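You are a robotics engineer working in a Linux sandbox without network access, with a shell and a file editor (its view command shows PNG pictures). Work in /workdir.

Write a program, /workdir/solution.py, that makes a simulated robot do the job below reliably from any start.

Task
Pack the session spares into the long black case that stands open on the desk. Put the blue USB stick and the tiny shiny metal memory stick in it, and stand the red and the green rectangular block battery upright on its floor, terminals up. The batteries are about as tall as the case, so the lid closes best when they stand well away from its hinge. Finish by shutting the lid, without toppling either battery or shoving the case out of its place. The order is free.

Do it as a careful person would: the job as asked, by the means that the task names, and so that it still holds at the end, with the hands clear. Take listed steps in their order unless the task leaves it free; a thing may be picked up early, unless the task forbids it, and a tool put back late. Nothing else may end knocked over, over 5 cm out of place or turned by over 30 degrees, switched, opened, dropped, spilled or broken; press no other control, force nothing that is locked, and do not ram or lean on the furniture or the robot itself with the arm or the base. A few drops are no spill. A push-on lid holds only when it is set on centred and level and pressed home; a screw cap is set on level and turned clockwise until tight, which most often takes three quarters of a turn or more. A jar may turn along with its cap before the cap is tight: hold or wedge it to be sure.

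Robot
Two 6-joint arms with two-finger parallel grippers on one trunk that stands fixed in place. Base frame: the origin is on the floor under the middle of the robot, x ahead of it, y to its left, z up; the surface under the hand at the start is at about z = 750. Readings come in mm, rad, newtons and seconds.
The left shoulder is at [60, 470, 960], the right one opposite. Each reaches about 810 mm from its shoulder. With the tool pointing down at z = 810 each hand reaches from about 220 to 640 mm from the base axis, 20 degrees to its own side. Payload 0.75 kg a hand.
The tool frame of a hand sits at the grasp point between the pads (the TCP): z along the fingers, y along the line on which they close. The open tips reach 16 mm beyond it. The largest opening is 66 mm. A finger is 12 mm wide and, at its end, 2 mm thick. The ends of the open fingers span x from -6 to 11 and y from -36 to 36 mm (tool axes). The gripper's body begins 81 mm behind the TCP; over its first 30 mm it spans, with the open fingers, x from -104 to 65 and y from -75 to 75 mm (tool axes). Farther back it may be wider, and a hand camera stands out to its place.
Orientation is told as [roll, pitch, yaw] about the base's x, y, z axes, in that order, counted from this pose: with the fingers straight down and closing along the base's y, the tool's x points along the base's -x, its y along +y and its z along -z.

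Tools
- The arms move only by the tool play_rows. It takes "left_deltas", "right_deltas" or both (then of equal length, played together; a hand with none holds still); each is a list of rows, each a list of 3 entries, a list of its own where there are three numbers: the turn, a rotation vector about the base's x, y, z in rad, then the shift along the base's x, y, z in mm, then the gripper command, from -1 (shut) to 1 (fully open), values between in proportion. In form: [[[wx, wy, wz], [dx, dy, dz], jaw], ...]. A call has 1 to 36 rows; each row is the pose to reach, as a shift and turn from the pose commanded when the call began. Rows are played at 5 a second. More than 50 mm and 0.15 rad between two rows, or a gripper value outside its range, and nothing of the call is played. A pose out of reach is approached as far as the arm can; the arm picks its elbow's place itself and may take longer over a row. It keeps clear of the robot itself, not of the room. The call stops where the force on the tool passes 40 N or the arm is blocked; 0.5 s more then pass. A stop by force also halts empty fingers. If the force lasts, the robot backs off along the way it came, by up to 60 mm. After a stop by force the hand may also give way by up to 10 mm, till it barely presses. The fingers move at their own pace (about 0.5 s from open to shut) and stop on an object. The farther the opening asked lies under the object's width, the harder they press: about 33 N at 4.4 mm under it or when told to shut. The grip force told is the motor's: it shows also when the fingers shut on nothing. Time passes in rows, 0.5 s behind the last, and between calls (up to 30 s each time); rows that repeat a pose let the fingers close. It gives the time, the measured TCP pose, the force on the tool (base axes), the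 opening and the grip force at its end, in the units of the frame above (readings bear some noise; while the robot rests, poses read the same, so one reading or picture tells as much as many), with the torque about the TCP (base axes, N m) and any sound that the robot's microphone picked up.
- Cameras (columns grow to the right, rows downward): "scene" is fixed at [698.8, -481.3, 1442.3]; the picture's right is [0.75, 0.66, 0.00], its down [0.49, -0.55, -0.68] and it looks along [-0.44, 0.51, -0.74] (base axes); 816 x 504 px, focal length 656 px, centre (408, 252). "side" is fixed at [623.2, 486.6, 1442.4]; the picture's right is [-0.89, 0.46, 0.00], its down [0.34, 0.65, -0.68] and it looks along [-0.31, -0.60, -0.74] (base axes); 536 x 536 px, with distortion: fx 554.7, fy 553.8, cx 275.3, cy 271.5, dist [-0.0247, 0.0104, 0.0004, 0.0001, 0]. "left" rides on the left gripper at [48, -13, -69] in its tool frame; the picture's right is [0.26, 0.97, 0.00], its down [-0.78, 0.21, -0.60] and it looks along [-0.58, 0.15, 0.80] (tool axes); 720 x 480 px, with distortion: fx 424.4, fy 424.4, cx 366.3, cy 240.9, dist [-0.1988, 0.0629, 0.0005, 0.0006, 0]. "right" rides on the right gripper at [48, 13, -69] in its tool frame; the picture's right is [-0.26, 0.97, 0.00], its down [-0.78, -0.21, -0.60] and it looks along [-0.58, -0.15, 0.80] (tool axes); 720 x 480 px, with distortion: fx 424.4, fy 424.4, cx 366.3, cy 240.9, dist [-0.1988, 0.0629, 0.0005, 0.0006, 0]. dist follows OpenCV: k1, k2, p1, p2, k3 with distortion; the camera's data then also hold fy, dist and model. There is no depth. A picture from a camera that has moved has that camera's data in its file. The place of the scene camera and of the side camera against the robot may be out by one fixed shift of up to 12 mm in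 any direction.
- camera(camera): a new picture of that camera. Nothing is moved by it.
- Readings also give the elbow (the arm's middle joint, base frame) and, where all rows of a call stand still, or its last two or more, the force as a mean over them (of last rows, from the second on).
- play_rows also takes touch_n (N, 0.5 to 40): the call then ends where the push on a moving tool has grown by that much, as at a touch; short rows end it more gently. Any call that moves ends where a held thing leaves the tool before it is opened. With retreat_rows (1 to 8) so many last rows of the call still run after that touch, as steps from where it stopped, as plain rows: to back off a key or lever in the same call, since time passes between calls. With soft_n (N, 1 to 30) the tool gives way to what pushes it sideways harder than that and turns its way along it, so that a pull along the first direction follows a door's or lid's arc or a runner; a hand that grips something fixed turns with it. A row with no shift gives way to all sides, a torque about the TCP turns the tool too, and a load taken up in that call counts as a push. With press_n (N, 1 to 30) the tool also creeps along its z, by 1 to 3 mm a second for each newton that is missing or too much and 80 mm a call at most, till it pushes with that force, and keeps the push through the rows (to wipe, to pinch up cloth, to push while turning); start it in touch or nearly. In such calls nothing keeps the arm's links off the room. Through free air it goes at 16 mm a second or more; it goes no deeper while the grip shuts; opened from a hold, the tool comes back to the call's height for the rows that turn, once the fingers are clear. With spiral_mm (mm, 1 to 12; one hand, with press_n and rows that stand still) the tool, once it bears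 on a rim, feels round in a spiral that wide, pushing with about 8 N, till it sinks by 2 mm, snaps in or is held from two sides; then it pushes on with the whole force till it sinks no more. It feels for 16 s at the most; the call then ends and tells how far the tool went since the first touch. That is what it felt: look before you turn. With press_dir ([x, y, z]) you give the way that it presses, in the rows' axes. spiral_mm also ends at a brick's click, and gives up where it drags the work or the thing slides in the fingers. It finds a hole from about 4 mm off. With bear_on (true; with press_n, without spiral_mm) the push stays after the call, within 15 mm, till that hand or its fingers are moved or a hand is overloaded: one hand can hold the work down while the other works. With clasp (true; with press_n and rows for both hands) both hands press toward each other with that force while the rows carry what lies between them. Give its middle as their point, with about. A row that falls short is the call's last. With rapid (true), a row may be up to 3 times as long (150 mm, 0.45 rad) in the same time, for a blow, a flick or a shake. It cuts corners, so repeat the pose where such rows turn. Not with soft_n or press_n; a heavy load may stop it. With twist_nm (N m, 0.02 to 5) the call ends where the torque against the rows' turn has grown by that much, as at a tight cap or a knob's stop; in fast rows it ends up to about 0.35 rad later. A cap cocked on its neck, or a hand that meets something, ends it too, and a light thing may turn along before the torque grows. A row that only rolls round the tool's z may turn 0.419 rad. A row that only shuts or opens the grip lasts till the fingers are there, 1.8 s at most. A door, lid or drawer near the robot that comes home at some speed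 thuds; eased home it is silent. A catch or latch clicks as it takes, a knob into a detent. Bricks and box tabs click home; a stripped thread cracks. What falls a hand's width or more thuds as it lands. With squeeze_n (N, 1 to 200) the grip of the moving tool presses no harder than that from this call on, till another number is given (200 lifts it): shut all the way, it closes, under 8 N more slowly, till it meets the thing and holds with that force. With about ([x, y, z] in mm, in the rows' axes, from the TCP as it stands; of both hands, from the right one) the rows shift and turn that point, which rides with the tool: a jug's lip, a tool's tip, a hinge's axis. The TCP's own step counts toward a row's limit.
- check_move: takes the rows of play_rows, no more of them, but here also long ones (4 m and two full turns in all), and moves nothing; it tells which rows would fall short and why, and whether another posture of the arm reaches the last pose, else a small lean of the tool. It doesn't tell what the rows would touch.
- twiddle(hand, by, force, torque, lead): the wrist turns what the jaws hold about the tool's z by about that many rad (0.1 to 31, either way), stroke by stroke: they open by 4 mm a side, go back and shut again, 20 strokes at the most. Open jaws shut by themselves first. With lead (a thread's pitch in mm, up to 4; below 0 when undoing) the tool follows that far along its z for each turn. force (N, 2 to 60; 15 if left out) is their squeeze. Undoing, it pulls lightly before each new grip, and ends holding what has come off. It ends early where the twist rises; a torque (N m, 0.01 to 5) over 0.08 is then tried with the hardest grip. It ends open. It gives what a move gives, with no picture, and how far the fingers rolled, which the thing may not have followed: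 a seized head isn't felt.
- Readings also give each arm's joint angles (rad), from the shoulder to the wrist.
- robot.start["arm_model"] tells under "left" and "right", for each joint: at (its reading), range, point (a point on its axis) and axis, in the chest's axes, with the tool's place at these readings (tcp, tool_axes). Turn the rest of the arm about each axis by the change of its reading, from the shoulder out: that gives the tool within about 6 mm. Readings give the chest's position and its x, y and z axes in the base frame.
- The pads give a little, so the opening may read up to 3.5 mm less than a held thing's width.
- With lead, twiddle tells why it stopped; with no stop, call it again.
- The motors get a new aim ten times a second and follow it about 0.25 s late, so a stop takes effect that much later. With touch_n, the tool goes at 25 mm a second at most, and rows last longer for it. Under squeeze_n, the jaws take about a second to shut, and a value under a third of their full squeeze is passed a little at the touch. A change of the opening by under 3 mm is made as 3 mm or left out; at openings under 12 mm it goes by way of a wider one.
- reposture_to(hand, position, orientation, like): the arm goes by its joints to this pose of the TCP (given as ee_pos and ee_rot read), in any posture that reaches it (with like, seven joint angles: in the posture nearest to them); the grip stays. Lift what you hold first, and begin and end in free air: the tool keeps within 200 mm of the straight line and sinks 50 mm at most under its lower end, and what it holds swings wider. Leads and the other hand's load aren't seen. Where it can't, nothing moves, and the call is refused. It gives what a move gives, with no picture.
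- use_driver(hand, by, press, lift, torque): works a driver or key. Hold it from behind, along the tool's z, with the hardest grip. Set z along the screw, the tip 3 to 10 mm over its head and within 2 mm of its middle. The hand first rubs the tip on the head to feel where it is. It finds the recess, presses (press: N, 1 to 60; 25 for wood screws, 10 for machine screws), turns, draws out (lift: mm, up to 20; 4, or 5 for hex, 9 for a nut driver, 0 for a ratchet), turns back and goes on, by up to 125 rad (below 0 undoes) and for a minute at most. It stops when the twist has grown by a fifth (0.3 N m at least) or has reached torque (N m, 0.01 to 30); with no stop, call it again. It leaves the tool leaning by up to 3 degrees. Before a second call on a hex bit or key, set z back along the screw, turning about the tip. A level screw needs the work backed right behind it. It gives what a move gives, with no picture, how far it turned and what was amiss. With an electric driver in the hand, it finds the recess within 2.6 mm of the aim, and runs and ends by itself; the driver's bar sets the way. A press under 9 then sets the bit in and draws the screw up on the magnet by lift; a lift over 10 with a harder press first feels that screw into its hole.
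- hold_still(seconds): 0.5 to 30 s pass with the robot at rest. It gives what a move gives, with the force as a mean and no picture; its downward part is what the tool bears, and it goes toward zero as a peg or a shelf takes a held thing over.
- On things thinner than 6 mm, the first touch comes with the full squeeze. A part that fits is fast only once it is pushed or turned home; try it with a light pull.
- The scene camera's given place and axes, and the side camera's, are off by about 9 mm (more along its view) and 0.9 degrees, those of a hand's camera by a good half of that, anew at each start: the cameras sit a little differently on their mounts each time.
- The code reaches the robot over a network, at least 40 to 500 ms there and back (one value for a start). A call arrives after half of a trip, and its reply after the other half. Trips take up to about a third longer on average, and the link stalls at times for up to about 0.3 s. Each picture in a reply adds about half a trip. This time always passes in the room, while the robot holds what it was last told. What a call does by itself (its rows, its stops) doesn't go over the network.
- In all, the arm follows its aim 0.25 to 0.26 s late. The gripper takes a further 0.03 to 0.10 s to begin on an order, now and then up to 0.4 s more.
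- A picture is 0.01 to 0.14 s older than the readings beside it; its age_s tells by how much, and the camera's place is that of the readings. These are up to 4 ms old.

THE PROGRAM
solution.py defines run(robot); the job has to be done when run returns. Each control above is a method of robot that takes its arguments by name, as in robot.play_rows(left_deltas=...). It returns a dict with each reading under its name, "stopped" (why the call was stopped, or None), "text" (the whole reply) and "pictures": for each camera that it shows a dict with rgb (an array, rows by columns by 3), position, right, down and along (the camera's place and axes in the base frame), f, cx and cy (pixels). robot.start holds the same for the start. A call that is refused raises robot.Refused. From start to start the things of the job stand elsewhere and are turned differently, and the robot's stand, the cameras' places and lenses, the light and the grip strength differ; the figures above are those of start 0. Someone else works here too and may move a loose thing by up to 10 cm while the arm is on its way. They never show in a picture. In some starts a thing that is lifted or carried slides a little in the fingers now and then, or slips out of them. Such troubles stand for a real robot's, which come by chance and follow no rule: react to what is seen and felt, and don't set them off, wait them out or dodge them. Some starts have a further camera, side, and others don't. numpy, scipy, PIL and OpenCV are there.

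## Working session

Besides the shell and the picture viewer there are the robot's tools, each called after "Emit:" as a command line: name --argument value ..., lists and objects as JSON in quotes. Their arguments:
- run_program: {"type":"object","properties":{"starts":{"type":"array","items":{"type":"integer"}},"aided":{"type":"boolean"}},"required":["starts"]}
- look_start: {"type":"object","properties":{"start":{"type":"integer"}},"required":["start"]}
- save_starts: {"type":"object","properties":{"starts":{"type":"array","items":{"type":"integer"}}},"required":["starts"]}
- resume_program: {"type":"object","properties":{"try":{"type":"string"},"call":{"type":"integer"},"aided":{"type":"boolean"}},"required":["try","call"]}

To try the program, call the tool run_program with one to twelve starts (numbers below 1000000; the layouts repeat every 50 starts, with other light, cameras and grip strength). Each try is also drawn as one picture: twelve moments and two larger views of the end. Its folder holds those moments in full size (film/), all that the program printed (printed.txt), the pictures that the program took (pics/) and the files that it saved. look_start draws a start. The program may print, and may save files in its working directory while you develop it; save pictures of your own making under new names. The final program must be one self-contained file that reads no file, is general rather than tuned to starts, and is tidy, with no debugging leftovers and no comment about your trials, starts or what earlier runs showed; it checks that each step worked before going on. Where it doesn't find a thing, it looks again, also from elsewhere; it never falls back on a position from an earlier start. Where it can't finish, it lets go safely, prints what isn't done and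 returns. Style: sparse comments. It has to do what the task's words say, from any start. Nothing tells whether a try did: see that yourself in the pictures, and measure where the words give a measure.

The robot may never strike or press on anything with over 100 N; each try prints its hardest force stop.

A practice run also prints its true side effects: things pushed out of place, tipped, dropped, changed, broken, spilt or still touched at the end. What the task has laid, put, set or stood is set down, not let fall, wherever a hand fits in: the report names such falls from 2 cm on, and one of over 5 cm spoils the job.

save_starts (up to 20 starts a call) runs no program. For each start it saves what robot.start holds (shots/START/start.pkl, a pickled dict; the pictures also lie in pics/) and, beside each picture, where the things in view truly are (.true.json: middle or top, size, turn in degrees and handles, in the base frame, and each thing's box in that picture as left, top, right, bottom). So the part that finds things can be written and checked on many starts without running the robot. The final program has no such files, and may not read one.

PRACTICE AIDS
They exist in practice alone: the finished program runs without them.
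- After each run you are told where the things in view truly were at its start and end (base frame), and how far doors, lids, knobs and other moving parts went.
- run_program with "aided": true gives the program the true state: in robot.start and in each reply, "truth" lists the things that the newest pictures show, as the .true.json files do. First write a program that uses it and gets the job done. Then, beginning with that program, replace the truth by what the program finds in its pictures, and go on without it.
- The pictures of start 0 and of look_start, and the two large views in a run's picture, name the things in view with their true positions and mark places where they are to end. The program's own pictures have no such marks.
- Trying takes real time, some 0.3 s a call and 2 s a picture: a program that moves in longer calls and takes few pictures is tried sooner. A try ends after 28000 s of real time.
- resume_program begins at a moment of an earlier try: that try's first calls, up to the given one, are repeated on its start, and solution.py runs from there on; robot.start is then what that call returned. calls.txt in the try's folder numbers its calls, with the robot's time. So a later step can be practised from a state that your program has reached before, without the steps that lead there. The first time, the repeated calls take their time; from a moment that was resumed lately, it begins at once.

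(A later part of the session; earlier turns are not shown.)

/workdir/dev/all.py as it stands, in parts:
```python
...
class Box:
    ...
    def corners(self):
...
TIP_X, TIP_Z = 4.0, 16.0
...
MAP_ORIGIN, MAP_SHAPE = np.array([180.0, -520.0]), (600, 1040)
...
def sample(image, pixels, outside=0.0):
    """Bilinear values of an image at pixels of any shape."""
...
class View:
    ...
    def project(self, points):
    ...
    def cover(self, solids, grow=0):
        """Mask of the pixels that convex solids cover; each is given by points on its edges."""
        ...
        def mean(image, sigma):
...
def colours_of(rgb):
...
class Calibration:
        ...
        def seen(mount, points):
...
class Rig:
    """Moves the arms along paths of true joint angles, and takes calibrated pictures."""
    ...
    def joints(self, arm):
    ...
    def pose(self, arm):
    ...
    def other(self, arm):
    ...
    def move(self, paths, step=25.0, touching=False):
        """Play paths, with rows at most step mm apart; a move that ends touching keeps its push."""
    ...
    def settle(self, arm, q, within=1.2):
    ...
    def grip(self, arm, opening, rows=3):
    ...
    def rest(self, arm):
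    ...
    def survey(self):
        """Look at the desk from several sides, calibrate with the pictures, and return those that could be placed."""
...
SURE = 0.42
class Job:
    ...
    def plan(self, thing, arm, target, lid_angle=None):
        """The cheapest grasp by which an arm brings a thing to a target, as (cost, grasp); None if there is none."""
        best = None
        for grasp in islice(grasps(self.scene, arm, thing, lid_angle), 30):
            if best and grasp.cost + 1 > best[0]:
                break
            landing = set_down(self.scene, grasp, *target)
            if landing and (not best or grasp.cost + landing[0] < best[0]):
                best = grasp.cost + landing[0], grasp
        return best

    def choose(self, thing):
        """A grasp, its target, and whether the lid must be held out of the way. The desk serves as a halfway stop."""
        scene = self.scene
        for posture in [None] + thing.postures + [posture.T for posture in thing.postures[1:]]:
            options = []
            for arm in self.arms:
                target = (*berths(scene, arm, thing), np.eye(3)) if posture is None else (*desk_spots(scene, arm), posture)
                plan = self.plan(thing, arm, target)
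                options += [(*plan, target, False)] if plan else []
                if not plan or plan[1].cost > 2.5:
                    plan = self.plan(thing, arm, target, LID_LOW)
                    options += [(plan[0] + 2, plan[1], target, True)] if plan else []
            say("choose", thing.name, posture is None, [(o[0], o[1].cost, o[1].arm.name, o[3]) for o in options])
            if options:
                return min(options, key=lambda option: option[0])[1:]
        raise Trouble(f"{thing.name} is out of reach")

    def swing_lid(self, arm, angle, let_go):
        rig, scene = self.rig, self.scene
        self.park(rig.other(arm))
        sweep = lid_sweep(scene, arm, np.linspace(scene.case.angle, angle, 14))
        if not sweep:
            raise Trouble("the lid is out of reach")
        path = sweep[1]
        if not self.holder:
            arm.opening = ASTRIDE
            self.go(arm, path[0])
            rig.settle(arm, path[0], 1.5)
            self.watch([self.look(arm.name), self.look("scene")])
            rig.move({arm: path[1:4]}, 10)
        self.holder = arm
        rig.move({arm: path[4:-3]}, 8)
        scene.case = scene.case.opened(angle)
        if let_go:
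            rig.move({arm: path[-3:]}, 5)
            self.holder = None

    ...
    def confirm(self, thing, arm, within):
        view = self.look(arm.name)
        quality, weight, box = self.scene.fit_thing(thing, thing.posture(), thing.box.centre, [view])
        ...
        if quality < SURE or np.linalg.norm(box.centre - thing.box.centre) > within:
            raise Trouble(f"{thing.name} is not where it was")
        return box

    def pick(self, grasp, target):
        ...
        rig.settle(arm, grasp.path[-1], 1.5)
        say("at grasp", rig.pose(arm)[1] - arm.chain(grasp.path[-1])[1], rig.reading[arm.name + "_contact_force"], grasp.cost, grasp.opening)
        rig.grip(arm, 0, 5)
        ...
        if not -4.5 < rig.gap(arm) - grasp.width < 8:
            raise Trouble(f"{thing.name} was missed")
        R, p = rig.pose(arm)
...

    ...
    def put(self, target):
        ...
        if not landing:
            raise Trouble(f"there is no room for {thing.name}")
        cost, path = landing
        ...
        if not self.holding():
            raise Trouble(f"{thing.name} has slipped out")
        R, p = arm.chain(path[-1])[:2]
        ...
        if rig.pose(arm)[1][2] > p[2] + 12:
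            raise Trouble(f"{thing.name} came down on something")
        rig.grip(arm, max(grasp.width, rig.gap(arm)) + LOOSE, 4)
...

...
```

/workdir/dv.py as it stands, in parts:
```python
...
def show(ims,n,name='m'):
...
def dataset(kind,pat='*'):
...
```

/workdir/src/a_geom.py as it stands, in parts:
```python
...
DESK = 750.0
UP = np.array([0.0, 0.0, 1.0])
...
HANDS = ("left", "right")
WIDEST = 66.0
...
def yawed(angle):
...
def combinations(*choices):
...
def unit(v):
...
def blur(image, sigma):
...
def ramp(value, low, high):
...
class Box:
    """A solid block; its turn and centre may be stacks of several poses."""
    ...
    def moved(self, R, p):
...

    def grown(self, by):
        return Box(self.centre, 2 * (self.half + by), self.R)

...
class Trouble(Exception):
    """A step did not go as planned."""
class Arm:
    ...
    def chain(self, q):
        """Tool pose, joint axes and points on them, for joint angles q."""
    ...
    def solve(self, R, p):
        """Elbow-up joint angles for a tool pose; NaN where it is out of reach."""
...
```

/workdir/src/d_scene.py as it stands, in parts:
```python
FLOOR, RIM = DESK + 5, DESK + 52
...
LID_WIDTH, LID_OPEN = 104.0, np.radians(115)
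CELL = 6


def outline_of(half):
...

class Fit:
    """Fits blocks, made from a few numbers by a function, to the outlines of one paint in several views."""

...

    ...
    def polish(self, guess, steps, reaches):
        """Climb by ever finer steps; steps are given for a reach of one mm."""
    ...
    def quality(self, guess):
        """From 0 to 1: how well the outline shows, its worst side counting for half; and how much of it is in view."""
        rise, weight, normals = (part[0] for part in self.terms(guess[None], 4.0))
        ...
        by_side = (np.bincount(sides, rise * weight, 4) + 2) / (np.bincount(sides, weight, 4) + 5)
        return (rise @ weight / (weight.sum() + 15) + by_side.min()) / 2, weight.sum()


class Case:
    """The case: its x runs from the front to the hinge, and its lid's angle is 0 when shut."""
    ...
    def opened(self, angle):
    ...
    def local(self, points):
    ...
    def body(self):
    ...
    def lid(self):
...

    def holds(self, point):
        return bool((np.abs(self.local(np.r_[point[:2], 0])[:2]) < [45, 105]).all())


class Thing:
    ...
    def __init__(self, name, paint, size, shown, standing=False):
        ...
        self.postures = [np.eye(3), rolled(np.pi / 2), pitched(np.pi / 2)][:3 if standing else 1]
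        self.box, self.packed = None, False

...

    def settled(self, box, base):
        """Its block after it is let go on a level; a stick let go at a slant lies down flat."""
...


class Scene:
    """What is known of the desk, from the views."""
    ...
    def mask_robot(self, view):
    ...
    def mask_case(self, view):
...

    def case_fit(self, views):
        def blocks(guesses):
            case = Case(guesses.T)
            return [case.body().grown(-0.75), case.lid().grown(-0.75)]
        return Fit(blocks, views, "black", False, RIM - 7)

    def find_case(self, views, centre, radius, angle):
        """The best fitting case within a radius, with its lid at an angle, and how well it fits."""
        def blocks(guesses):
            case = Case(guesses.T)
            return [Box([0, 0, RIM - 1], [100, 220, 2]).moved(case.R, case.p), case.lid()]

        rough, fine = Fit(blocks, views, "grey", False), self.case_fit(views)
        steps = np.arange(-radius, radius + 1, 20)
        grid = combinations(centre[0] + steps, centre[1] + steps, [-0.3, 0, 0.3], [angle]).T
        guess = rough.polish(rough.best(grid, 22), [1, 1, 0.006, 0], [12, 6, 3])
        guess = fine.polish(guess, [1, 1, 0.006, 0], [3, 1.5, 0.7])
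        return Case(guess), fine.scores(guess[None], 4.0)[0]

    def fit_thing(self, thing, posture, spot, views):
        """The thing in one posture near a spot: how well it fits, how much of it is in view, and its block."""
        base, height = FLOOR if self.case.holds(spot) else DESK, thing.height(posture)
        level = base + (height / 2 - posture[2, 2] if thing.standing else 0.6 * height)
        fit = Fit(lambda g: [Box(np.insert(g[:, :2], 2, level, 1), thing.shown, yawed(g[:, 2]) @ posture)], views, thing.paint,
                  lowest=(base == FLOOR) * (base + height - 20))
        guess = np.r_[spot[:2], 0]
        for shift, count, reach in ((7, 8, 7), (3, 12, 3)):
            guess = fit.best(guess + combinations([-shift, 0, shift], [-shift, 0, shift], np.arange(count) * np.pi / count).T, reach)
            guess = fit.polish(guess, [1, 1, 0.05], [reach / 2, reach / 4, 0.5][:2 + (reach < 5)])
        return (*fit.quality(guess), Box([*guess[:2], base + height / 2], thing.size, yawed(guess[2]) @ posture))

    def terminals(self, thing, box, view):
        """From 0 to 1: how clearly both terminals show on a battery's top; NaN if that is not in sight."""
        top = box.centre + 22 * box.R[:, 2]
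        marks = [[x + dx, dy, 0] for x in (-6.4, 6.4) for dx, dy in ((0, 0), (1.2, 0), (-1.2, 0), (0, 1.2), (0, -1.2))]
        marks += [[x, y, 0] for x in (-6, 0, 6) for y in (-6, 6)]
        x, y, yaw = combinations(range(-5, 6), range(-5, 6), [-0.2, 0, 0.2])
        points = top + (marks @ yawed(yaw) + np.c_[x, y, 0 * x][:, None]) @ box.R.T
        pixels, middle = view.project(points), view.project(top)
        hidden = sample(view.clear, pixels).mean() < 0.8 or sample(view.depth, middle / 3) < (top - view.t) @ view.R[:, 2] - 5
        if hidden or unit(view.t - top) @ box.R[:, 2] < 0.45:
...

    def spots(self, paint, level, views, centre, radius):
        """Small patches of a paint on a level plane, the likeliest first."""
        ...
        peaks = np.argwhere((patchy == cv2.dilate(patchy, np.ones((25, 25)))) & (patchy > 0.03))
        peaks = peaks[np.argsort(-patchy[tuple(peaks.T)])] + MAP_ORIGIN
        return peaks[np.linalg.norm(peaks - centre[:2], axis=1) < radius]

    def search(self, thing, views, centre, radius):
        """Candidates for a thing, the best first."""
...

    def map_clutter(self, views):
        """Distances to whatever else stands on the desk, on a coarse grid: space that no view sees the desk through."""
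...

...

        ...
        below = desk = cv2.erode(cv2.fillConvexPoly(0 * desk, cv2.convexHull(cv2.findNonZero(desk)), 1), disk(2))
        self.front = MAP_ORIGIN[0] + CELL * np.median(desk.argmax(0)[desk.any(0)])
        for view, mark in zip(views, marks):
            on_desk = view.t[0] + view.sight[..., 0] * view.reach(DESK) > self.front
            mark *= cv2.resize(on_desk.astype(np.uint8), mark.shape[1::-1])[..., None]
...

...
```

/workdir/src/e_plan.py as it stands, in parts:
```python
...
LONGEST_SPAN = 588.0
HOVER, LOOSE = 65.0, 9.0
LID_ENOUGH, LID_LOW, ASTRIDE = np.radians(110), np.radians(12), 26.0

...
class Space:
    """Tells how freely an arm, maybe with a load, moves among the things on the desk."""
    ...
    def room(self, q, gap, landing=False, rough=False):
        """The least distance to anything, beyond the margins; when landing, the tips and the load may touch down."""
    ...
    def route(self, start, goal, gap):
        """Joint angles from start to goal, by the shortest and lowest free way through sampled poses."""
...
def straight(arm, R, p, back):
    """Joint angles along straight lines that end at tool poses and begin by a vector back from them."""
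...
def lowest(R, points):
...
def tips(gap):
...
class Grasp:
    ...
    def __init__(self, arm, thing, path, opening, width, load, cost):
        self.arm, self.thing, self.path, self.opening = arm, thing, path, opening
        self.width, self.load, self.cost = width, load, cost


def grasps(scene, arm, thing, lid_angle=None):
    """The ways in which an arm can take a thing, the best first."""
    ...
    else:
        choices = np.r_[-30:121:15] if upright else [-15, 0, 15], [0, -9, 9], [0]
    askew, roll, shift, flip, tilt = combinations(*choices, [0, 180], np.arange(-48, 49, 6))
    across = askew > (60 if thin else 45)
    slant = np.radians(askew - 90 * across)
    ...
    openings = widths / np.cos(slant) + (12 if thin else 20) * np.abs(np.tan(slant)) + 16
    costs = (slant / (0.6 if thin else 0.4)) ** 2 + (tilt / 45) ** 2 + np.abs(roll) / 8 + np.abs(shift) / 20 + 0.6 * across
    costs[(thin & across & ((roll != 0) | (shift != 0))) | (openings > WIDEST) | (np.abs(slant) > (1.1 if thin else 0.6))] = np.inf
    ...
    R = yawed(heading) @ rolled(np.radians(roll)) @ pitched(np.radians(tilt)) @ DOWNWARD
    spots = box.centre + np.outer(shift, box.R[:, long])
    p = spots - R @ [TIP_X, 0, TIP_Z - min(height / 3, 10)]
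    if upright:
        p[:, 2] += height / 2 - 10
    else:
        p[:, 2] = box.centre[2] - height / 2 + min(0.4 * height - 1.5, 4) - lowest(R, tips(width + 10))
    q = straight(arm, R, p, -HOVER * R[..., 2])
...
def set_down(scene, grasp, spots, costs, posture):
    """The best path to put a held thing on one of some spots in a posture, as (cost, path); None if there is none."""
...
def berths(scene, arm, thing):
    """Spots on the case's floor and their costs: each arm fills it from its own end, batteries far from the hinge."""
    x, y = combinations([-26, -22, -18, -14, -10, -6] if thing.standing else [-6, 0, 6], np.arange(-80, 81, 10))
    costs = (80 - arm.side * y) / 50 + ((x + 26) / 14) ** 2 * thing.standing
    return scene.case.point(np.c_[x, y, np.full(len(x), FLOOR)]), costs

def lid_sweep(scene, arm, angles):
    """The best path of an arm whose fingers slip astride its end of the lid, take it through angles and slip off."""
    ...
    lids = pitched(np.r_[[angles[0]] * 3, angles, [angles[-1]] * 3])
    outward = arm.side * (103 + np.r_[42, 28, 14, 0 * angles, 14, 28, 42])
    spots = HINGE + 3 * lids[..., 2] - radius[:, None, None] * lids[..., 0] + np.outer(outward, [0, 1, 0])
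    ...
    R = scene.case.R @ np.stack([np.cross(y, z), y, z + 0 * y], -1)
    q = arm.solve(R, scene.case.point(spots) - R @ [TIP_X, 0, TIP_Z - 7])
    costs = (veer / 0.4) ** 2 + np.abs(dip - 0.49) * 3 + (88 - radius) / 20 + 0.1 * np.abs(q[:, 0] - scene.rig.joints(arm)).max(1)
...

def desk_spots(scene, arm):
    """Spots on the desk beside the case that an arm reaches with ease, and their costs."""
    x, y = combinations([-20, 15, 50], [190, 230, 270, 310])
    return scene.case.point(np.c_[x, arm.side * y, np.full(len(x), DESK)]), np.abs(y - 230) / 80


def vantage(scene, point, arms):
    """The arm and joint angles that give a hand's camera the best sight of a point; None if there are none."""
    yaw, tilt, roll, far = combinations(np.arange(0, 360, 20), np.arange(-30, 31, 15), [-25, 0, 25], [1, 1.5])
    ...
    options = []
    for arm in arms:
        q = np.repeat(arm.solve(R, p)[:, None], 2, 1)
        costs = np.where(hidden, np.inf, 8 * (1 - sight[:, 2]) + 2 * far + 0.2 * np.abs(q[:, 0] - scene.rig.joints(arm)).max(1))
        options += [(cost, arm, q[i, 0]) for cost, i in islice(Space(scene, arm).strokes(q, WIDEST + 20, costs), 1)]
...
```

```bash
cd /workdir; python - <<'E'
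p='src/d_scene.py'; s=open(p).read()
a=s.index("    def case_fit"); b=s.index("    def spots(")
s=s[:a]+'''    def case_fit(self, views):
        def blocks(guesses):
            case = Case(guesses.T)
            return [case.body().grown(-0.75), case.lid().grown(-0.75)]
        return Fit(blocks, views, "black", False, RIM - 7)

    def find_case(self, views):
        def blocks(guesses):
            case = Case(guesses.T)
            return [Box([0, 0, RIM - 1], [100, 220, 2]).moved(case.R, case.p), case.lid()]

        rough, fine = Fit(blocks, views, "grey", False), self.case_fit(views)
        grid = combinations(np.arange(240, 621, 20), np.arange(-200, 201, 20), [-0.3, 0, 0.3], [LID_OPEN]).T
        guess = rough.polish(rough.best(grid, 22), [1, 1, 0.006, 0], [12, 6, 3])
        guess = fine.polish(guess, [1, 1, 0.006, 0], [3, 1.5, 0.7])
        say("case", guess * [1, 1, 57.3, 57.3], 100 * fine.scores(guess[None], 4.0)[0])
        if fine.scores(guess[None], 4.0)[0] < 0.05:
            raise Trouble("the open case was not found")
        self.case = Case(guess)

    def case_moved(self, views):
        shifts = combinations(*[np.arange(-108, 109, 12)] * 2, [0], [0]).T
        scores, near = self.case_fit(views).scores(self.case.numbers + shifts, 12), np.abs(shifts).max(1) < 15
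        say("watch", 100 * scores[near].max(), 100 * scores[~near].max())
        return scores[~near].max() > 1.2 * scores[near].max()

    def lid_raised(self, views):
        fit = Fit(lambda guesses: [Case(guesses.T).lid()], views, "black", False, RIM + 30)
        guesses = combinations(*self.case.numbers[:3], np.arange(1.0, 2.1, 0.05)).T
        say("lid", 100 * fit.scores(guesses, 6).max(), 57.3 * fit.best(guesses, 6)[3])
        return fit.scores(guesses, 6).max() > 0.1

    def fit_thing(self, thing, posture, spot, views):
        """The thing in one posture near a spot: how well it fits, from 0 to 1, and its block."""
        inside = self.case.holds(spot)
        base, height = FLOOR if inside else DESK, thing.height(posture)
        level = base + (height / 2 - posture[2, 2] if thing.standing else 0.6 * height)
        fit = Fit(lambda g: [Box(np.insert(g[:, :2], 2, level, 1), thing.shown, yawed(g[:, 2]) @ posture)],
                  views, thing.paint, lowest=inside * (base + height - 20))
        guess = np.r_[spot[:2], 0]
        for shift, count, reach in ((7, 8, 7), (3, 12, 3)):
            nearby = combinations([-shift, 0, shift], [-shift, 0, shift], np.arange(count) * np.pi / count).T
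            guess = fit.polish(fit.best(guess + nearby, reach), [1, 1, 0.05], [reach / 2, reach / 4, 0.5][:2 + (reach < 5)])
        box = Box([*guess[:2], base + height / 2], thing.size, yawed(guess[2]) @ posture)
        bonus = 0.3 * self.terminals(thing, box, views, 0) if inside and height > 40 else 0
        return fit.quality(guess) + bonus, box

    def trace(self, thing, views):
        """Like fit_thing, for bare metal on the case's floor, of which only the crisp edges show."""
        length, width = np.int32(thing.size[:2] // 2)
        grid = np.insert(np.mgrid[-115:116, -115:116].transpose(1, 2, 0), 2, FLOOR + thing.size[2], 2)
        found = [(0, None)]
        for view in views:
            if view.t[2] > FLOOR + 220:
                continue
            light = blur(colours_of(view.rgb.astype(np.float32) + 12)[0], 1.2)
            for R in yawed(np.radians(np.arange(0, 180, 4))):
                points = grid @ R.T + self.case.p
                pixels = view.project(points)
                along, across = np.abs(np.gradient(sample(light, pixels))) * sample(view.clear, pixels) * self.case.holds(points)
                ends, sides = crisp(along, across, 2 * width), crisp(across.T, along.T, 2 * length).T
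                score = np.sqrt(np.roll(sides, width, 1) * np.roll(sides, -width, 1))
                score *= (1 + np.roll(ends, length, 0) + np.roll(ends, -length, 0)) / 3
                centre = points.reshape(-1, 3)[score.argmax()] - thing.size[2] / 2 * UP
                found.append((score.max() - 0.2, Box(centre, thing.size, R)))
        return max(found, key=lambda item: item[0])

    def refit(self, thing, views):
        """How well a thing shows where it is thought to be, and its block as seen."""
        if thing.paint == "grey" and self.case.holds(thing.box.centre):
            return self.trace(thing, views)
        quality, box = self.fit_thing(thing, thing.posture(), thing.box.centre, views)
        return quality, box if box.R[:, 2] @ thing.box.R[:, 2] > 0 else box.turned_round()

    def terminals(self, thing, box, views, unseen):
        """From 0 to 1: how clearly both terminals show on the end of a battery that its z points to."""
        top = box.centre + 22 * box.R[:, 2]
        marks = [[x + dx, dy, 0] for x in (-6.4, 6.4) for dx, dy in ((0, 0), (1.2, 0), (-1.2, 0), (0, 1.2), (0, -1.2))]
        marks += [[x, y, 0] for x in (-6, 0, 6) for y in (-6, 6)]
        x, y, yaw = combinations(range(-5, 6), range(-5, 6), [-0.2, 0, 0.2])
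        points = top + (marks @ yawed(yaw) + np.c_[x, y, 0 * x][:, None]) @ box.R.T
        scores = []
        for view in views:
            pixels, depth = view.project(points), (top - view.t) @ view.R[:, 2]
            in_sight = sample(view.clear, pixels).mean() > 0.8 and depth < min(sample(view.depth, view.project(top) / 3) + 5, 220)
            if in_sight and unit(view.t - top) @ box.R[:, 2] > 0.45:
                colours = sample(np.log(blur(view.rgb.astype(np.float32), 1) + 10), pixels)
                odd = np.linalg.norm(colours - np.median(colours[:, 10:], 1)[:, None], axis=-1)
                marked = np.median(odd[:, :10].reshape(-1, 2, 5), -1).min(1) - odd[:, 10:].mean(1)
                scores.append((ramp(marked, 0, 0.4) * sample(view.paints[thing.paint], pixels[:, 10:]).mean(1) / 255).max())
        return max(scores, default=unseen)

'''+s[b:]
a=s.index("    def search("); b=s.index("    def map_clutter")
s=s[:a]+'''    def search(self, thing, views):
        """The block of the best candidate for a thing; None if there is no good one."""
        metal = thing.paint == "grey"
        found = [self.trace(thing, views) if metal else (0, None)]
        for posture in thing.postures:
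            spots = self.spots(thing.paint, DESK + 0.65 * thing.height(posture), views)
            spots = spots[~self.case.holds(spots)][:10] if metal else spots[:3]
            found += [self.fit_thing(thing, posture, spot, views) for spot in spots]
        quality, box = max(found, key=lambda item: item[0])
        say("find", thing.name, [(q, b and b.centre) for q, b in sorted(found, key=lambda item: -item[0])[:2]])
        return box if quality > SURE else None

'''+s[b:]
s=s.replace("def spots(self, paint, level, views, centre, radius):","def spots(self, paint, level, views):")
s=s.replace('''        peaks = peaks[np.argsort(-patchy[tuple(peaks.T)])] + MAP_ORIGIN
        return peaks[np.linalg.norm(peaks - centre[:2], axis=1) < radius]''','''        peaks = peaks[np.argsort(-patchy[tuple(peaks.T)])] + MAP_ORIGIN
        return peaks[np.linalg.norm(peaks - self.case.p[:2], axis=1) < 520]''')
s=s.replace('''    def holds(self, point):
        return bool((np.abs(self.local(np.r_[point[:2], 0])[:2]) < [45, 105]).all())''','''    def holds(self, points):
        return (np.abs((points[..., :2] - self.p[:2]) @ self.R[:2, :2]) < [46, 106]).all(-1)''')
s=s.replace('''        """From 0 to 1: how well the outline shows, its worst side counting for half; and how much of it is in view."""''','''        """From 0 to 1: how well the outline shows, its worst side counting for half."""''')
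s=s.replace(" + by_side.min()) / 2, weight.sum()"," + by_side.min()) / 2")
s=s.replace("CELL = 6\n","CELL = 6\nSURE = 0.45\n")
s=s.replace('''class Fit:''','''def crisp(slope, cross_slope, length):
    """How much of a stretch of this length along each row is a sharp edge."""
    edge = ramp(slope - 2 * cross_slope - ndimage.grey_opening(slope, (5, 1)), 0, 0.02)
    return np.abs(ndimage.uniform_filter(ndimage.maximum_filter(edge, (2 + (length < 20), 1)), (1, length - 3)))


class Fit:''')
s=s.replace("self.box, self.packed = None, False","self.box, self.packed, self.tries = None, False, 0")
s=s.replace('''    def settled(self''','''    def toppled(self):
        return self.standing and self.box.R[2, 2] < 0.5

    def settled(self''')
s=s.replace("self.front = MAP","front = MAP").replace("> self.front","> front")
open(p,'w').write(s)

p='src/a_geom.py'; s=open(p).read()
s=s.replace('''    def grown(self''','''    def turned_round(self):
        return Box(self.centre, 2 * self.half, yawed(np.pi) @ self.R)

    def grown(self''')
open(p,'w').write(s)

p='src/e_plan.py'; s=open(p).read()
s=s.replace("LID_ENOUGH, LID_LOW, ASTRIDE = np.radians(110), np.radians(12), 26.0","LID_ENOUGH, LID_LOW, ASTRIDE = np.radians(110), np.radians(14), 28.0")
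s=s.replace("scene.case.point(spots) - R @ [TIP_X, 0, TIP_Z - 7])","scene.case.point(spots) - R @ [TIP_X, 0, TIP_Z - 11])")
s=s.replace("np.r_[42, 28, 14, 0 * angles, 14, 28, 42]","np.r_[45, 30, 15, 0 * angles, 15, 30, 45]")
s=s.replace('''    else:
        choices = np.r_[-30:121:15] if upright else [-15, 0, 15], [0, -9, 9], [0]
''','''    elif upright:
        choices = np.r_[-30:121:15], [0, -9, 9], [4, 14]
    else:
        choices = [-15, 0, 15], [0, -9, 9], [0, -9, 9]
''')
s=s.replace("spots = box.centre + np.outer(shift, box.R[:, long])","spots = box.centre + np.outer(shift, UP if upright else box.R[:, long])")
s=s.replace('''    if upright:
        p[:, 2] += height / 2 - 10
    else:
        p[:, 2] =''','''    if not upright:
        p[:, 2] =''')
s=s.replace("np.abs(shift) / 20 + 0.6 * across","(shift / 14) ** 2 + 0.6 * across")
s=s.replace('''"""Spots on the case's floor and their costs: each arm fills it from its own end, batteries far from the hinge."""''','''"""Spots on the case's floor and their costs: each arm fills its own half, batteries far from the hinge."""''')
s=s.replace('''    costs = (80 - arm.side * y) / 50 + ((x + 26) / 14) ** 2 * thing.standing
    return scene.case.point(np.c_[x, y, np.full(len(x), FLOOR)]), costs''','''    first = thing.standing and not any(other.standing and other.packed for other in scene.things)
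    costs = np.abs(arm.side * y - (25 if first else 80)) / (20 if first else 50) + ((x + 26) / 14) ** 2 * thing.standing
    return scene.case.point(np.c_[x, y, np.full(len(x), FLOOR)]), costs, np.eye(3)''')
s=s.replace("def desk_spots(scene, arm):","def desk_spots(scene, arm, posture):")
s=s.replace("np.abs(y - 230) / 80\n","np.abs(y - 230) / 80, posture\n")
s=s.replace('''def vantage(scene, point, arms):
    """The arm and joint angles that give a hand's camera the best sight of a point; None if there are none."""''','''def vantage(scene, point, side):
    """The arm and joint angles that give a hand's camera the best sight of a point from a side; None if there are none."""''')
s=s.replace("    for arm in arms:\n        q = np.repeat","    for arm in scene.rig.arms.values():\n        q = np.repeat")
s=s.replace("8 * (1 - sight[:, 2])","8 * (1 - sight @ side)")
s=s.replace('''        self.width, self.load, self.cost = width, load, cost
''','''        self.width, self.load, self.cost = width, load, cost
        self.posture = thing.box.R
''')
open(p,'w').write(s)
E
cat > src/f_job.py <<'E'


MOST_TRIES, MOST_TROUBLES = 6, 12


class Job:
    """The steps of the job, each with its checks, and the way back in after one went wrong."""

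    def __init__(self, robot):
        self.rig = Rig(robot)
        self.scene = Scene(self.rig)
        self.arms = list(self.rig.arms.values())
        self.grasp = self.lid_holder = None
        self.shut = False

    def carries(self, arm):
        return bool(self.grasp) and self.grasp.arm is arm

    def go(self, arm, goal):
        if self.carries(arm):
            space, gap, step = Space(self.scene, arm, self.grasp.thing, self.grasp.load), self.rig.gap(arm), 20
        else:
            space, gap, step = Space(self.scene, arm), max(arm.opening, self.rig.gap(arm)), 28
        self.rig.move({arm: space.route(self.rig.joints(arm), goal, gap)}, step)

    def park(self, arm):
        """Move a hand out of the way; with a load, it waits low over the desk."""
        goal = self.rig.rest(arm)
        if self.carries(arm):
            landing = set_down(self.scene, self.grasp, *desk_spots(self.scene, arm, self.grasp.posture))
            goal = landing[1][0] if landing else goal
        if np.abs(self.rig.joints(arm) - goal).max() > 0.15:
            self.go(arm, goal)

    def look(self, *names):
        views = [self.rig.look(name) for name in names]
        for view in views:
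            self.scene.mask_robot(view)
            self.scene.mask_case(view)
        return views

    def look_at(self, points, side=UP):
        views = []
        for point in points:
            found = vantage(self.scene, point, side)
            if found:
                arm, q = found
                self.park(self.rig.other(arm))
                self.go(arm, q)
                if arm.opening < WIDEST:
                    self.rig.grip(arm, WIDEST, 1)
                views += self.look(arm.name)
        return views

    def explore(self):
        """Find the case, the things and the clutter anew; what isn't seen well is looked for from nearer by."""
        scene, views = self.scene, self.rig.survey()
        for view in views:
            scene.mask_robot(view)
        scene.find_case(views)
        for view in views:
            scene.mask_case(view)
        loose = [thing for thing in scene.things if not thing.packed]
        for thing in loose:
            thing.box = scene.search(thing, views)
        scene.map_clutter(views)
        for spots in ([[-10, 45], [-10, -45]], [[110, 70], [110, -70], [-55, 130], [-55, -130]],
                      [[0, 330], [170, 330], [0, -330], [170, -330]]):
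            missing = [thing for thing in loose if not thing.box and thing.tries < MOST_TRIES]
            if missing:
                views += self.look_at(scene.case.point(np.insert(spots, 2, FLOOR + 5, 1)))
            for thing in missing:
                thing.box = scene.search(thing, views)
        for thing in loose:
            if thing.box and (thing.toppled() or scene.case.holds(thing.box.centre)):
                views += self.look_at([thing.box.centre])
                thing.box = scene.search(thing, views)

    def find_terminals(self, thing):
        """Look at both ends of a lying battery, and turn its block so that its z points to the terminals."""
        ends, scores = [thing.box, thing.box.turned_round()], []
        for box in ends:
            views = self.look_at([box.centre + box.R[:, 2] * box.half[2]], unit(box.R[:, 2] + UP))
            scores.append(self.scene.terminals(thing, box, views, 0.45))
        say("ends", scores)
        thing.box = ends[np.argmax(scores)]

    def check_case(self, arm):
        if self.scene.case_moved(self.look(arm.name, *self.rig.fixed)):
            raise Trouble("the case is not where it was")

    def confirm(self, thing, arm, within):
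        quality, box = self.scene.refit(thing, self.look(arm.name))
        say("confirm", thing.name, quality, box and box.centre - thing.box.centre)
        if quality < 0.7 * SURE or np.linalg.norm(box.centre - thing.box.centre) > (within if quality > SURE else 4):
            raise Trouble(f"{thing.name} is not where it was")
        return box

    def plan(self, thing, arm, target, lid_angle=None):
        """The cheapest grasp by which an arm brings a thing to a target, as (cost, grasp); None if there is none."""
        best = None
        for grasp in islice(grasps(self.scene, arm, thing, lid_angle), 40):
            if best and grasp.cost + 1 > best[0]:
                break
            landing = set_down(self.scene, grasp, *target)
            if landing and (not best or grasp.cost + landing[0] < best[0]):
                best = grasp.cost + landing[0], grasp
        return best

    def choose(self, thing):
        """A grasp, its target, and whether the lid must be held out of the way. The desk serves as a halfway stop."""
        scene = self.scene
        for posture in [None] + thing.postures:
            options = []
            for arm in self.arms:
                target = berths(scene, arm, thing) if posture is None else desk_spots(scene, arm, posture)
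                plan = self.plan(thing, arm, target)
                options += [(*plan, target, False)] if plan else []
                if (not plan or plan[1].cost > 2.5) and not scene.case.holds(thing.box.centre):
                    plan = self.plan(thing, arm, target, LID_LOW)
                    options += [(plan[0] + 2, plan[1], target, True)] if plan else []
            say("choose", thing.name, posture is None, [(o[0], o[1].cost, o[1].arm.name, o[3]) for o in options])
            if options:
                return min(options, key=lambda option: option[0])[1:]
        thing.tries += 2
        raise Trouble(f"{thing.name} is out of reach")

    def swing_lid(self, arm, angle, let_go):
        rig, scene = self.rig, self.scene
        self.park(rig.other(arm))
        sweep = lid_sweep(scene, arm, np.linspace(scene.case.angle, angle, 14))
        if not sweep:
            raise Trouble("the lid is out of reach")
        path = sweep[1]
        if not self.lid_holder:
            arm.opening = ASTRIDE
            self.go(arm, path[0])
            rig.settle(arm, path[0], 1.5)
            self.check_case(arm)
            rig.move({arm: path[1:4]}, 10)
        self.lid_holder = arm
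        rig.move({arm: path[4:-3]}, 8)
        scene.case = scene.case.opened(angle)
        if let_go:
            rig.move({arm: path[-3:]}, 5)
            self.lid_holder = None

    def pick(self, grasp, target):
        rig, arm, thing = self.rig, grasp.arm, grasp.thing
        arm.opening = max(grasp.opening, 45)
        self.go(arm, grasp.path[0])
        thing.box = self.confirm(thing, arm, 15)
        plan = self.plan(thing, arm, target)
        if not plan:
            raise Trouble(f"{thing.name} is out of reach")
        grasp = plan[1]
        arm.opening = grasp.opening
        self.go(arm, grasp.path[0])
        rig.move({arm: grasp.path[1:3]}, 10)
        self.confirm(thing, arm, 4)
        rig.move({arm: grasp.path[3:]}, 8)
        rig.settle(arm, grasp.path[-1], 1.5)
        say("at grasp", rig.pose(arm)[1] - arm.chain(grasp.path[-1])[1], grasp.cost, grasp.opening)
        rig.grip(arm, 0, 5)
        say("gap", rig.gap(arm), grasp.width)
        if not -4.5 < rig.gap(arm) - grasp.width < 8:
            raise Trouble(f"{thing.name} was missed")
        R, p = rig.pose(arm)
        grasp.load = grasp.load.moved(np.eye(3), (arm.chain(grasp.path[-1])[1] - p) @ R * [1, 0, 1])
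        self.grasp, thing.box = grasp, None
        rig.move({arm: grasp.path[::-1]}, 10)

    def put(self, target):
        rig, scene, grasp = self.rig, self.scene, self.grasp
        arm, thing = grasp.arm, grasp.thing
        self.park(rig.other(arm))
        landing = set_down(scene, grasp, *target)
        if not landing:
            raise Trouble(f"there is no room for {thing.name}")
        path = landing[1]
        R, p = arm.chain(path[-1])[:2]
        box = thing.settled(grasp.load.moved(R, p), target[0][0, 2])
        self.go(arm, path[0])
        rig.settle(arm, path[0], 1.5)
        if scene.case.holds(box.centre):
            self.check_case(arm)
        # a thing that has slid in the fingers touches down early
        for below in (-10, 1):
            rig.move({arm: np.vstack([path[1:-1]] * (below < 0) + [arm.solve(R, p - below * UP)])}, 8, True)
            short = rig.pose(arm)[1][2] - p[2]
            if short > 14:
                break
        say("down", rig.pose(arm)[1] - p, rig.reading[arm.name + "_contact_force"], landing[0], rig.gap(arm))
        if rig.gap(arm) < EMPTY:
            raise Trouble(f"{thing.name} has slipped out")
        if short > 26:
            raise Trouble(f"{thing.name} came down on something")
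        rig.grip(arm, max(grasp.width, rig.gap(arm)) + LOOSE, 4)
        self.grasp, thing.box, thing.packed = None, box, scene.case.holds(box.centre)
        say("put", scene.case.local(box.centre))
        rig.move({arm: path[-2::-1]}, 10)
        self.park(arm)

    def pack(self, thing):
        if thing.toppled():
            self.find_terminals(thing)
        for arm in self.arms:
            self.park(arm)
        grasp, target, lower = self.choose(thing)
        helper = self.rig.other(grasp.arm)
        if lower:
            self.swing_lid(helper, LID_LOW, False)
        self.pick(grasp, target)
        if lower:
            self.swing_lid(helper, LID_OPEN, True)
        self.put(target)

    def inspect(self):
        """Check that what was packed lies or stands in the case as it should."""
        scene = self.scene

        def shows(thing):
            score = scene.terminals(thing, thing.box, views, 0) if thing.standing else scene.refit(thing, views)[0]
            say("inspect", thing.name, score)
            return score > SURE

        views = self.look_at(scene.case.point([[-10, y, FLOOR + 5] for y in (45, -45)]))
        for thing in scene.things:
            if thing.packed and not shows(thing):
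                views += self.look_at([thing.box.centre + 10 * UP])
                if not shows(thing):
                    thing.packed = False
                    raise Trouble(f"{thing.name} does not show where it was put")

    def shut_lid(self):
        """Lower the lid, feel with a light touch that it is down, and see that it has not stayed up."""
        rig, scene = self.rig, self.scene
        for arm in self.arms:
            self.park(arm)
        angles = np.linspace(scene.case.angle, LID_LOW, 14)
        arm = min(self.arms, key=lambda arm: (lid_sweep(scene, arm, angles) or [np.inf])[0])
        self.swing_lid(arm, LID_LOW, True)
        scene.case = scene.case.opened(0)
        R, p = rig.pose(arm)
        tip = lowest(R, tips(ASTRIDE))
        spot = np.r_[p[:2], RIM + 3 - tip] + scene.case.R @ [0, -55 * arm.side, 0]
        rig.move({arm: arm.solve(R, np.array([[*p[:2], spot[2] + 22], spot + 22 * UP, spot]))}, 8, True)
        ajar = rig.pose(arm)[1][2] + tip - (RIM + 6)
        say("ajar", ajar, rig.reading[arm.name + "_contact_force"])
        rig.move({arm: arm.solve(R, spot + 35 * UP)}, 10)
        self.park(arm)
        if scene.lid_raised(self.look(*HANDS, *rig.fixed)):
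            scene.case = scene.case.opened(LID_OPEN)
            raise Trouble("the lid has stayed up")
        self.shut = ajar < 8

    def back_off(self):
        """Take the hands out from wherever a step broke off, leave the lid open and set down what is held."""
        rig = self.rig
        if self.grasp and rig.gap(self.grasp.arm) < EMPTY:
            self.grasp = None
        for arm in self.arms:
            if arm.opening == 0 and not self.carries(arm):
                rig.grip(arm, min(rig.gap(arm) + 12, WIDEST), 2)
            R, p = rig.pose(arm)
            if arm is not self.lid_holder and (self.carries(arm) or Space(self.scene, arm).room(rig.joints(arm), rig.gap(arm)) < 15):
                path = straight(arm, R, p, -50 * R[:, 2])[::-1]
                rig.move({arm: path[np.isfinite(path).all(1)]}, 10)
        if self.lid_holder:
            self.swing_lid(self.lid_holder, LID_OPEN, True)
        if self.grasp:
            self.put(desk_spots(self.scene, self.grasp.arm, self.grasp.posture))
        for arm in self.arms:
            self.park(arm)
            arm.opening = WIDEST

    def pack_all(self):
        """Sticks go in first, then the batteries; of each pair the one that is nearer to a shoulder."""
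        def turn_of_thing(thing):
            return thing.standing, min(np.linalg.norm(thing.box.centre - arm.shoulder) for arm in self.arms)

        while waiting := [thing for thing in self.scene.things if not thing.packed and thing.tries < MOST_TRIES]:
            if not any(thing.box for thing in waiting):
                waiting[0].tries += 3
                raise Trouble(f"{waiting[0].name} was not found")
            thing = min((thing for thing in waiting if thing.box), key=turn_of_thing)
            thing.tries += 1
            self.pack(thing)

    def work(self):
        for troubles in range(MOST_TROUBLES + 1):
            try:
                if troubles and self.scene.case:
                    self.back_off()
                if troubles < MOST_TROUBLES:
                    self.explore()
                    self.pack_all()
                    self.inspect()
                    self.shut_lid()
                break
            except Trouble as trouble:
                print(f"Starting over: {trouble}")
                say("TROUBLE", trouble)
        for thing in self.scene.things:
            if not thing.packed:
                print(f"Not done: {thing.name} is not packed.")
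        if not self.shut:
            print("Not done: the lid is not shut.")


def run(robot):
    Job(robot).work()
E
sed -i 's/^HOVER, LOOSE = 65.0, 9.0/HOVER, LOOSE, EMPTY = 65.0, 9.0, 2.0/' src/e_plan.py
cat > t12.py <<'E'
exec(open('dv.py').read())
sc=object.__new__(Scene); R=[]
def say(*a): R.append(a[1:])
rng=np.random.default_rng(0)
o=[];m=[];l=[]
for kind in ('held','watch'):
  for run,d in dataset(kind):
    sc.case=d['case']; sc.case_moved(d['views']); o.append(R[-1][1]/R[-1][0]); sc.lid_raised(d['views']); l.append(R[-1])
    a=rng.uniform(0,6.3); r=rng.uniform(30,100); sc.case=Case(sc.case.numbers+[r*np.cos(a),r*np.sin(a),0,0]); sc.case_moved(d['views']); m.append(R[-1][1]/max(R[-1][0],.01))
print(np.sort(o)[::-1][:12]); print(np.sort(m)[:12],len(m)); l=np.array(l); print(np.sort(l[:,0])[:12],np.percentile(l[:,1],[0,10,50,90,100]))
E
time python t12.py
```

```text
[1.78 1.76 1.62 1.56 1.46 1.33 1.32 1.3  1.29 1.28 1.27 1.23]
[0.81 1.03 1.05 1.11 1.21 1.24 1.26 1.31 1.43 1.47 1.63 1.71] 64
[ 5.66  6.28  6.76  7.02  7.03  7.41  8.59  9.12  9.3   9.96 10.49 11.69] [ 63.03  94.26 114.6  114.6  117.47]
real	0m14.728s
user	0m13.854s
sys	0m1.197s
```

```bash
cd /workdir; cat > t12.py <<'E'
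exec(open('dv.py').read())
rng=np.random.default_rng(0)
def share(boxes,views):
    a=b=0
    for v in views:
        m=v.cover([x.corners() for x in boxes])&(v.clear>0); w=1/(v.focal[0]/np.linalg.norm(v.t-boxes[0].centre))**2*(.3 if v.arm else 1)
        wood=(v.paints['pale']<60)&(np.max([v.paints[c] for c in('red','green','blue')],0)<100)&(v.paints['black']<100)
        a+=w*(wood&m).sum(); b+=w*m.sum()
    return a/(b+2000)
def shrunk(c):
    l=c.lid(); return [Box(c.body().centre+[0,0,8],[88,208,24],c.R),Box(l.centre,[90,206,2],l.R)]
o=[];m=[];l=[];n=[]
for kind in ('held','watch'):
  for run,d in dataset(kind):
    c=d['case']; o.append(share(shrunk(c),d['views'])); l.append(share(shrunk(c)[1:],d['views']))
    a=rng.uniform(0,6.3); r=rng.uniform(30,100); c=Case(c.numbers+[r*np.cos(a),r*np.sin(a),0,0]); m.append(share(shrunk(c),d['views']))
print(np.sort(o)[::-1][:12]); print(np.sort(m)[:22],len(m)); print(np.sort(l)[::-1][:12])
E
time python t12.py
```

```text
[0.13 0.08 0.08 0.07 0.06 0.06 0.06 0.06 0.05 0.05 0.05 0.05]
[0.05 0.06 0.06 0.06 0.07 0.07 0.07 0.08 0.09 0.09 0.09 0.09 0.1  0.1  0.1  0.1  0.11 0.11 0.11 0.11 0.11 0.11] 64
[0.26 0.2  0.19 0.17 0.17 0.16 0.16 0.16 0.16 0.15 0.14 0.14]
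real	0m6.187s
user	0m5.770s
sys	0m0.597s
```

```bash
cd /workdir && ls && ls src && wc -l src/* && cat mk.sh devwrap.py
```

```text
ba0.py
dev
devlib.py
devwrap.py
ds.py
dv.py
e1.py
e2.py
e3.py
e4.py
e5.py
exp_base.py
exp_rig.py
fing.py
fit0.py
lag.py
lg.py
mk.sh
mlog.py
mont.py
pics
pp.py
pv.py
runs
shots
solution.py
src
start0
t1.py
t10.py
t11.py
t12.py
t2.py
t3.py
t4.py
t5.py
t6.py
t7.py
t8.py
t9.py
tab.py
x1.py
a_geom.py
b_view.py
c_rig.py
d_scene.py
e_plan.py
f_job.py
  194 src/a_geom.py
  352 src/b_view.py
  134 src/c_rig.py
  325 src/d_scene.py
  236 src/e_plan.py
  312 src/f_job.py
 1553 total
cd /workdir; cat src/[a-y]_*.py devwrap.py > solution.py; python -c "import ast;ast.parse(open('solution.py').read())"


import pickle,traceback,time as _time
np.set_printoptions(precision=1,suppress=True,linewidth=200)
OUT=open('out.txt','w')
def _f(x):
    if isinstance(x,(tuple,list)): return '('+' '.join(map(_f,x))+')'
    return '%.2f'%x if isinstance(x,(float,np.floating)) else str(x)
def say(*a): print('%3d %3.0fs'%(LOGGED.n,LOGGED.t),*map(_f,a),file=OUT,flush=True)
def _pack(r):
    r=dict(r)
    if r.get('pictures'): r['pictures']={c:dict(p,rgb=cv2.imencode('.png',np.asarray(p['rgb'],np.uint8))[1]) for c,p in r['pictures'].items()}
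    return r
class Logged:
    def __init__(s,robot):
        s._r=robot; s.start=robot.start; s.Refused=robot.Refused; s._f=open('log2.pkl','wb'); s.n=0; s.t=0; s.truth=robot.start.get('truth'); s.known={}
        pickle.dump(('start',{},_pack(robot.start)),s._f)
    def __getattr__(s,name):
        def call(**kw):
            r=getattr(s._r,name)(**kw); s.n+=1; s.t=r.get('t',s.t); s.truth=r.get('truth',s.truth)
            pickle.dump((name,kw,_pack(r)),s._f); s._f.flush()
            if r.get('stopped') or r.get('heard'): say('  !!',r.get('stopped'),r.get('heard'))
            if r.get('truth') and name!='camera': s.report(r)
            return r
        return call
    def report(s,r):
        job=globals().get('JOB')
        if not job or not job.scene.case: return
        for t in s.truth:
            if t['name']=='microphone case': s.case=np.r_[t['centre'][:2],0],yawed(np.radians(t['yaw']+90))
        if not hasattr(s,'case'): return
        g=job.grasp; keep=job.rig.reading; job.rig.reading=r
        est=job.scene.case.local(g.load.moved(*job.rig.pose(g.arm)).centre) if g else None
        job.rig.reading=keep
        for t in s.truth:
            if t['name'] in('block battery','usb stick','memory stick'):
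                c=(np.array(t['centre'])-s.case[0])@s.case[1]; key=(t['name'],*t['centre'],t['yaw'],t['tilt'])
                if key not in s.known:
                    s.known[key]=1; say('     T',t['name'][:5],c,t['yaw'],t['tilt'],'true-est',c-est if g else '')
            if t['name']=='microphone case' or 'lid' in t['name']:
                key=(t['name'],t['now']) if 'now' in t else (*t['centre'],t['yaw'])
                if key not in s.known: s.known[key]=1; say('     T',key)
_init=Job.__init__
def _ini(self,robot):
    global JOB
    _init(self,robot); JOB=self
Job.__init__=_ini
_run=run
def run(robot):
    global LOGGED
    LOGGED=Logged(robot)
    try: _run(LOGGED)
    except Exception: say(traceback.format_exc()); print('CRASH')
```

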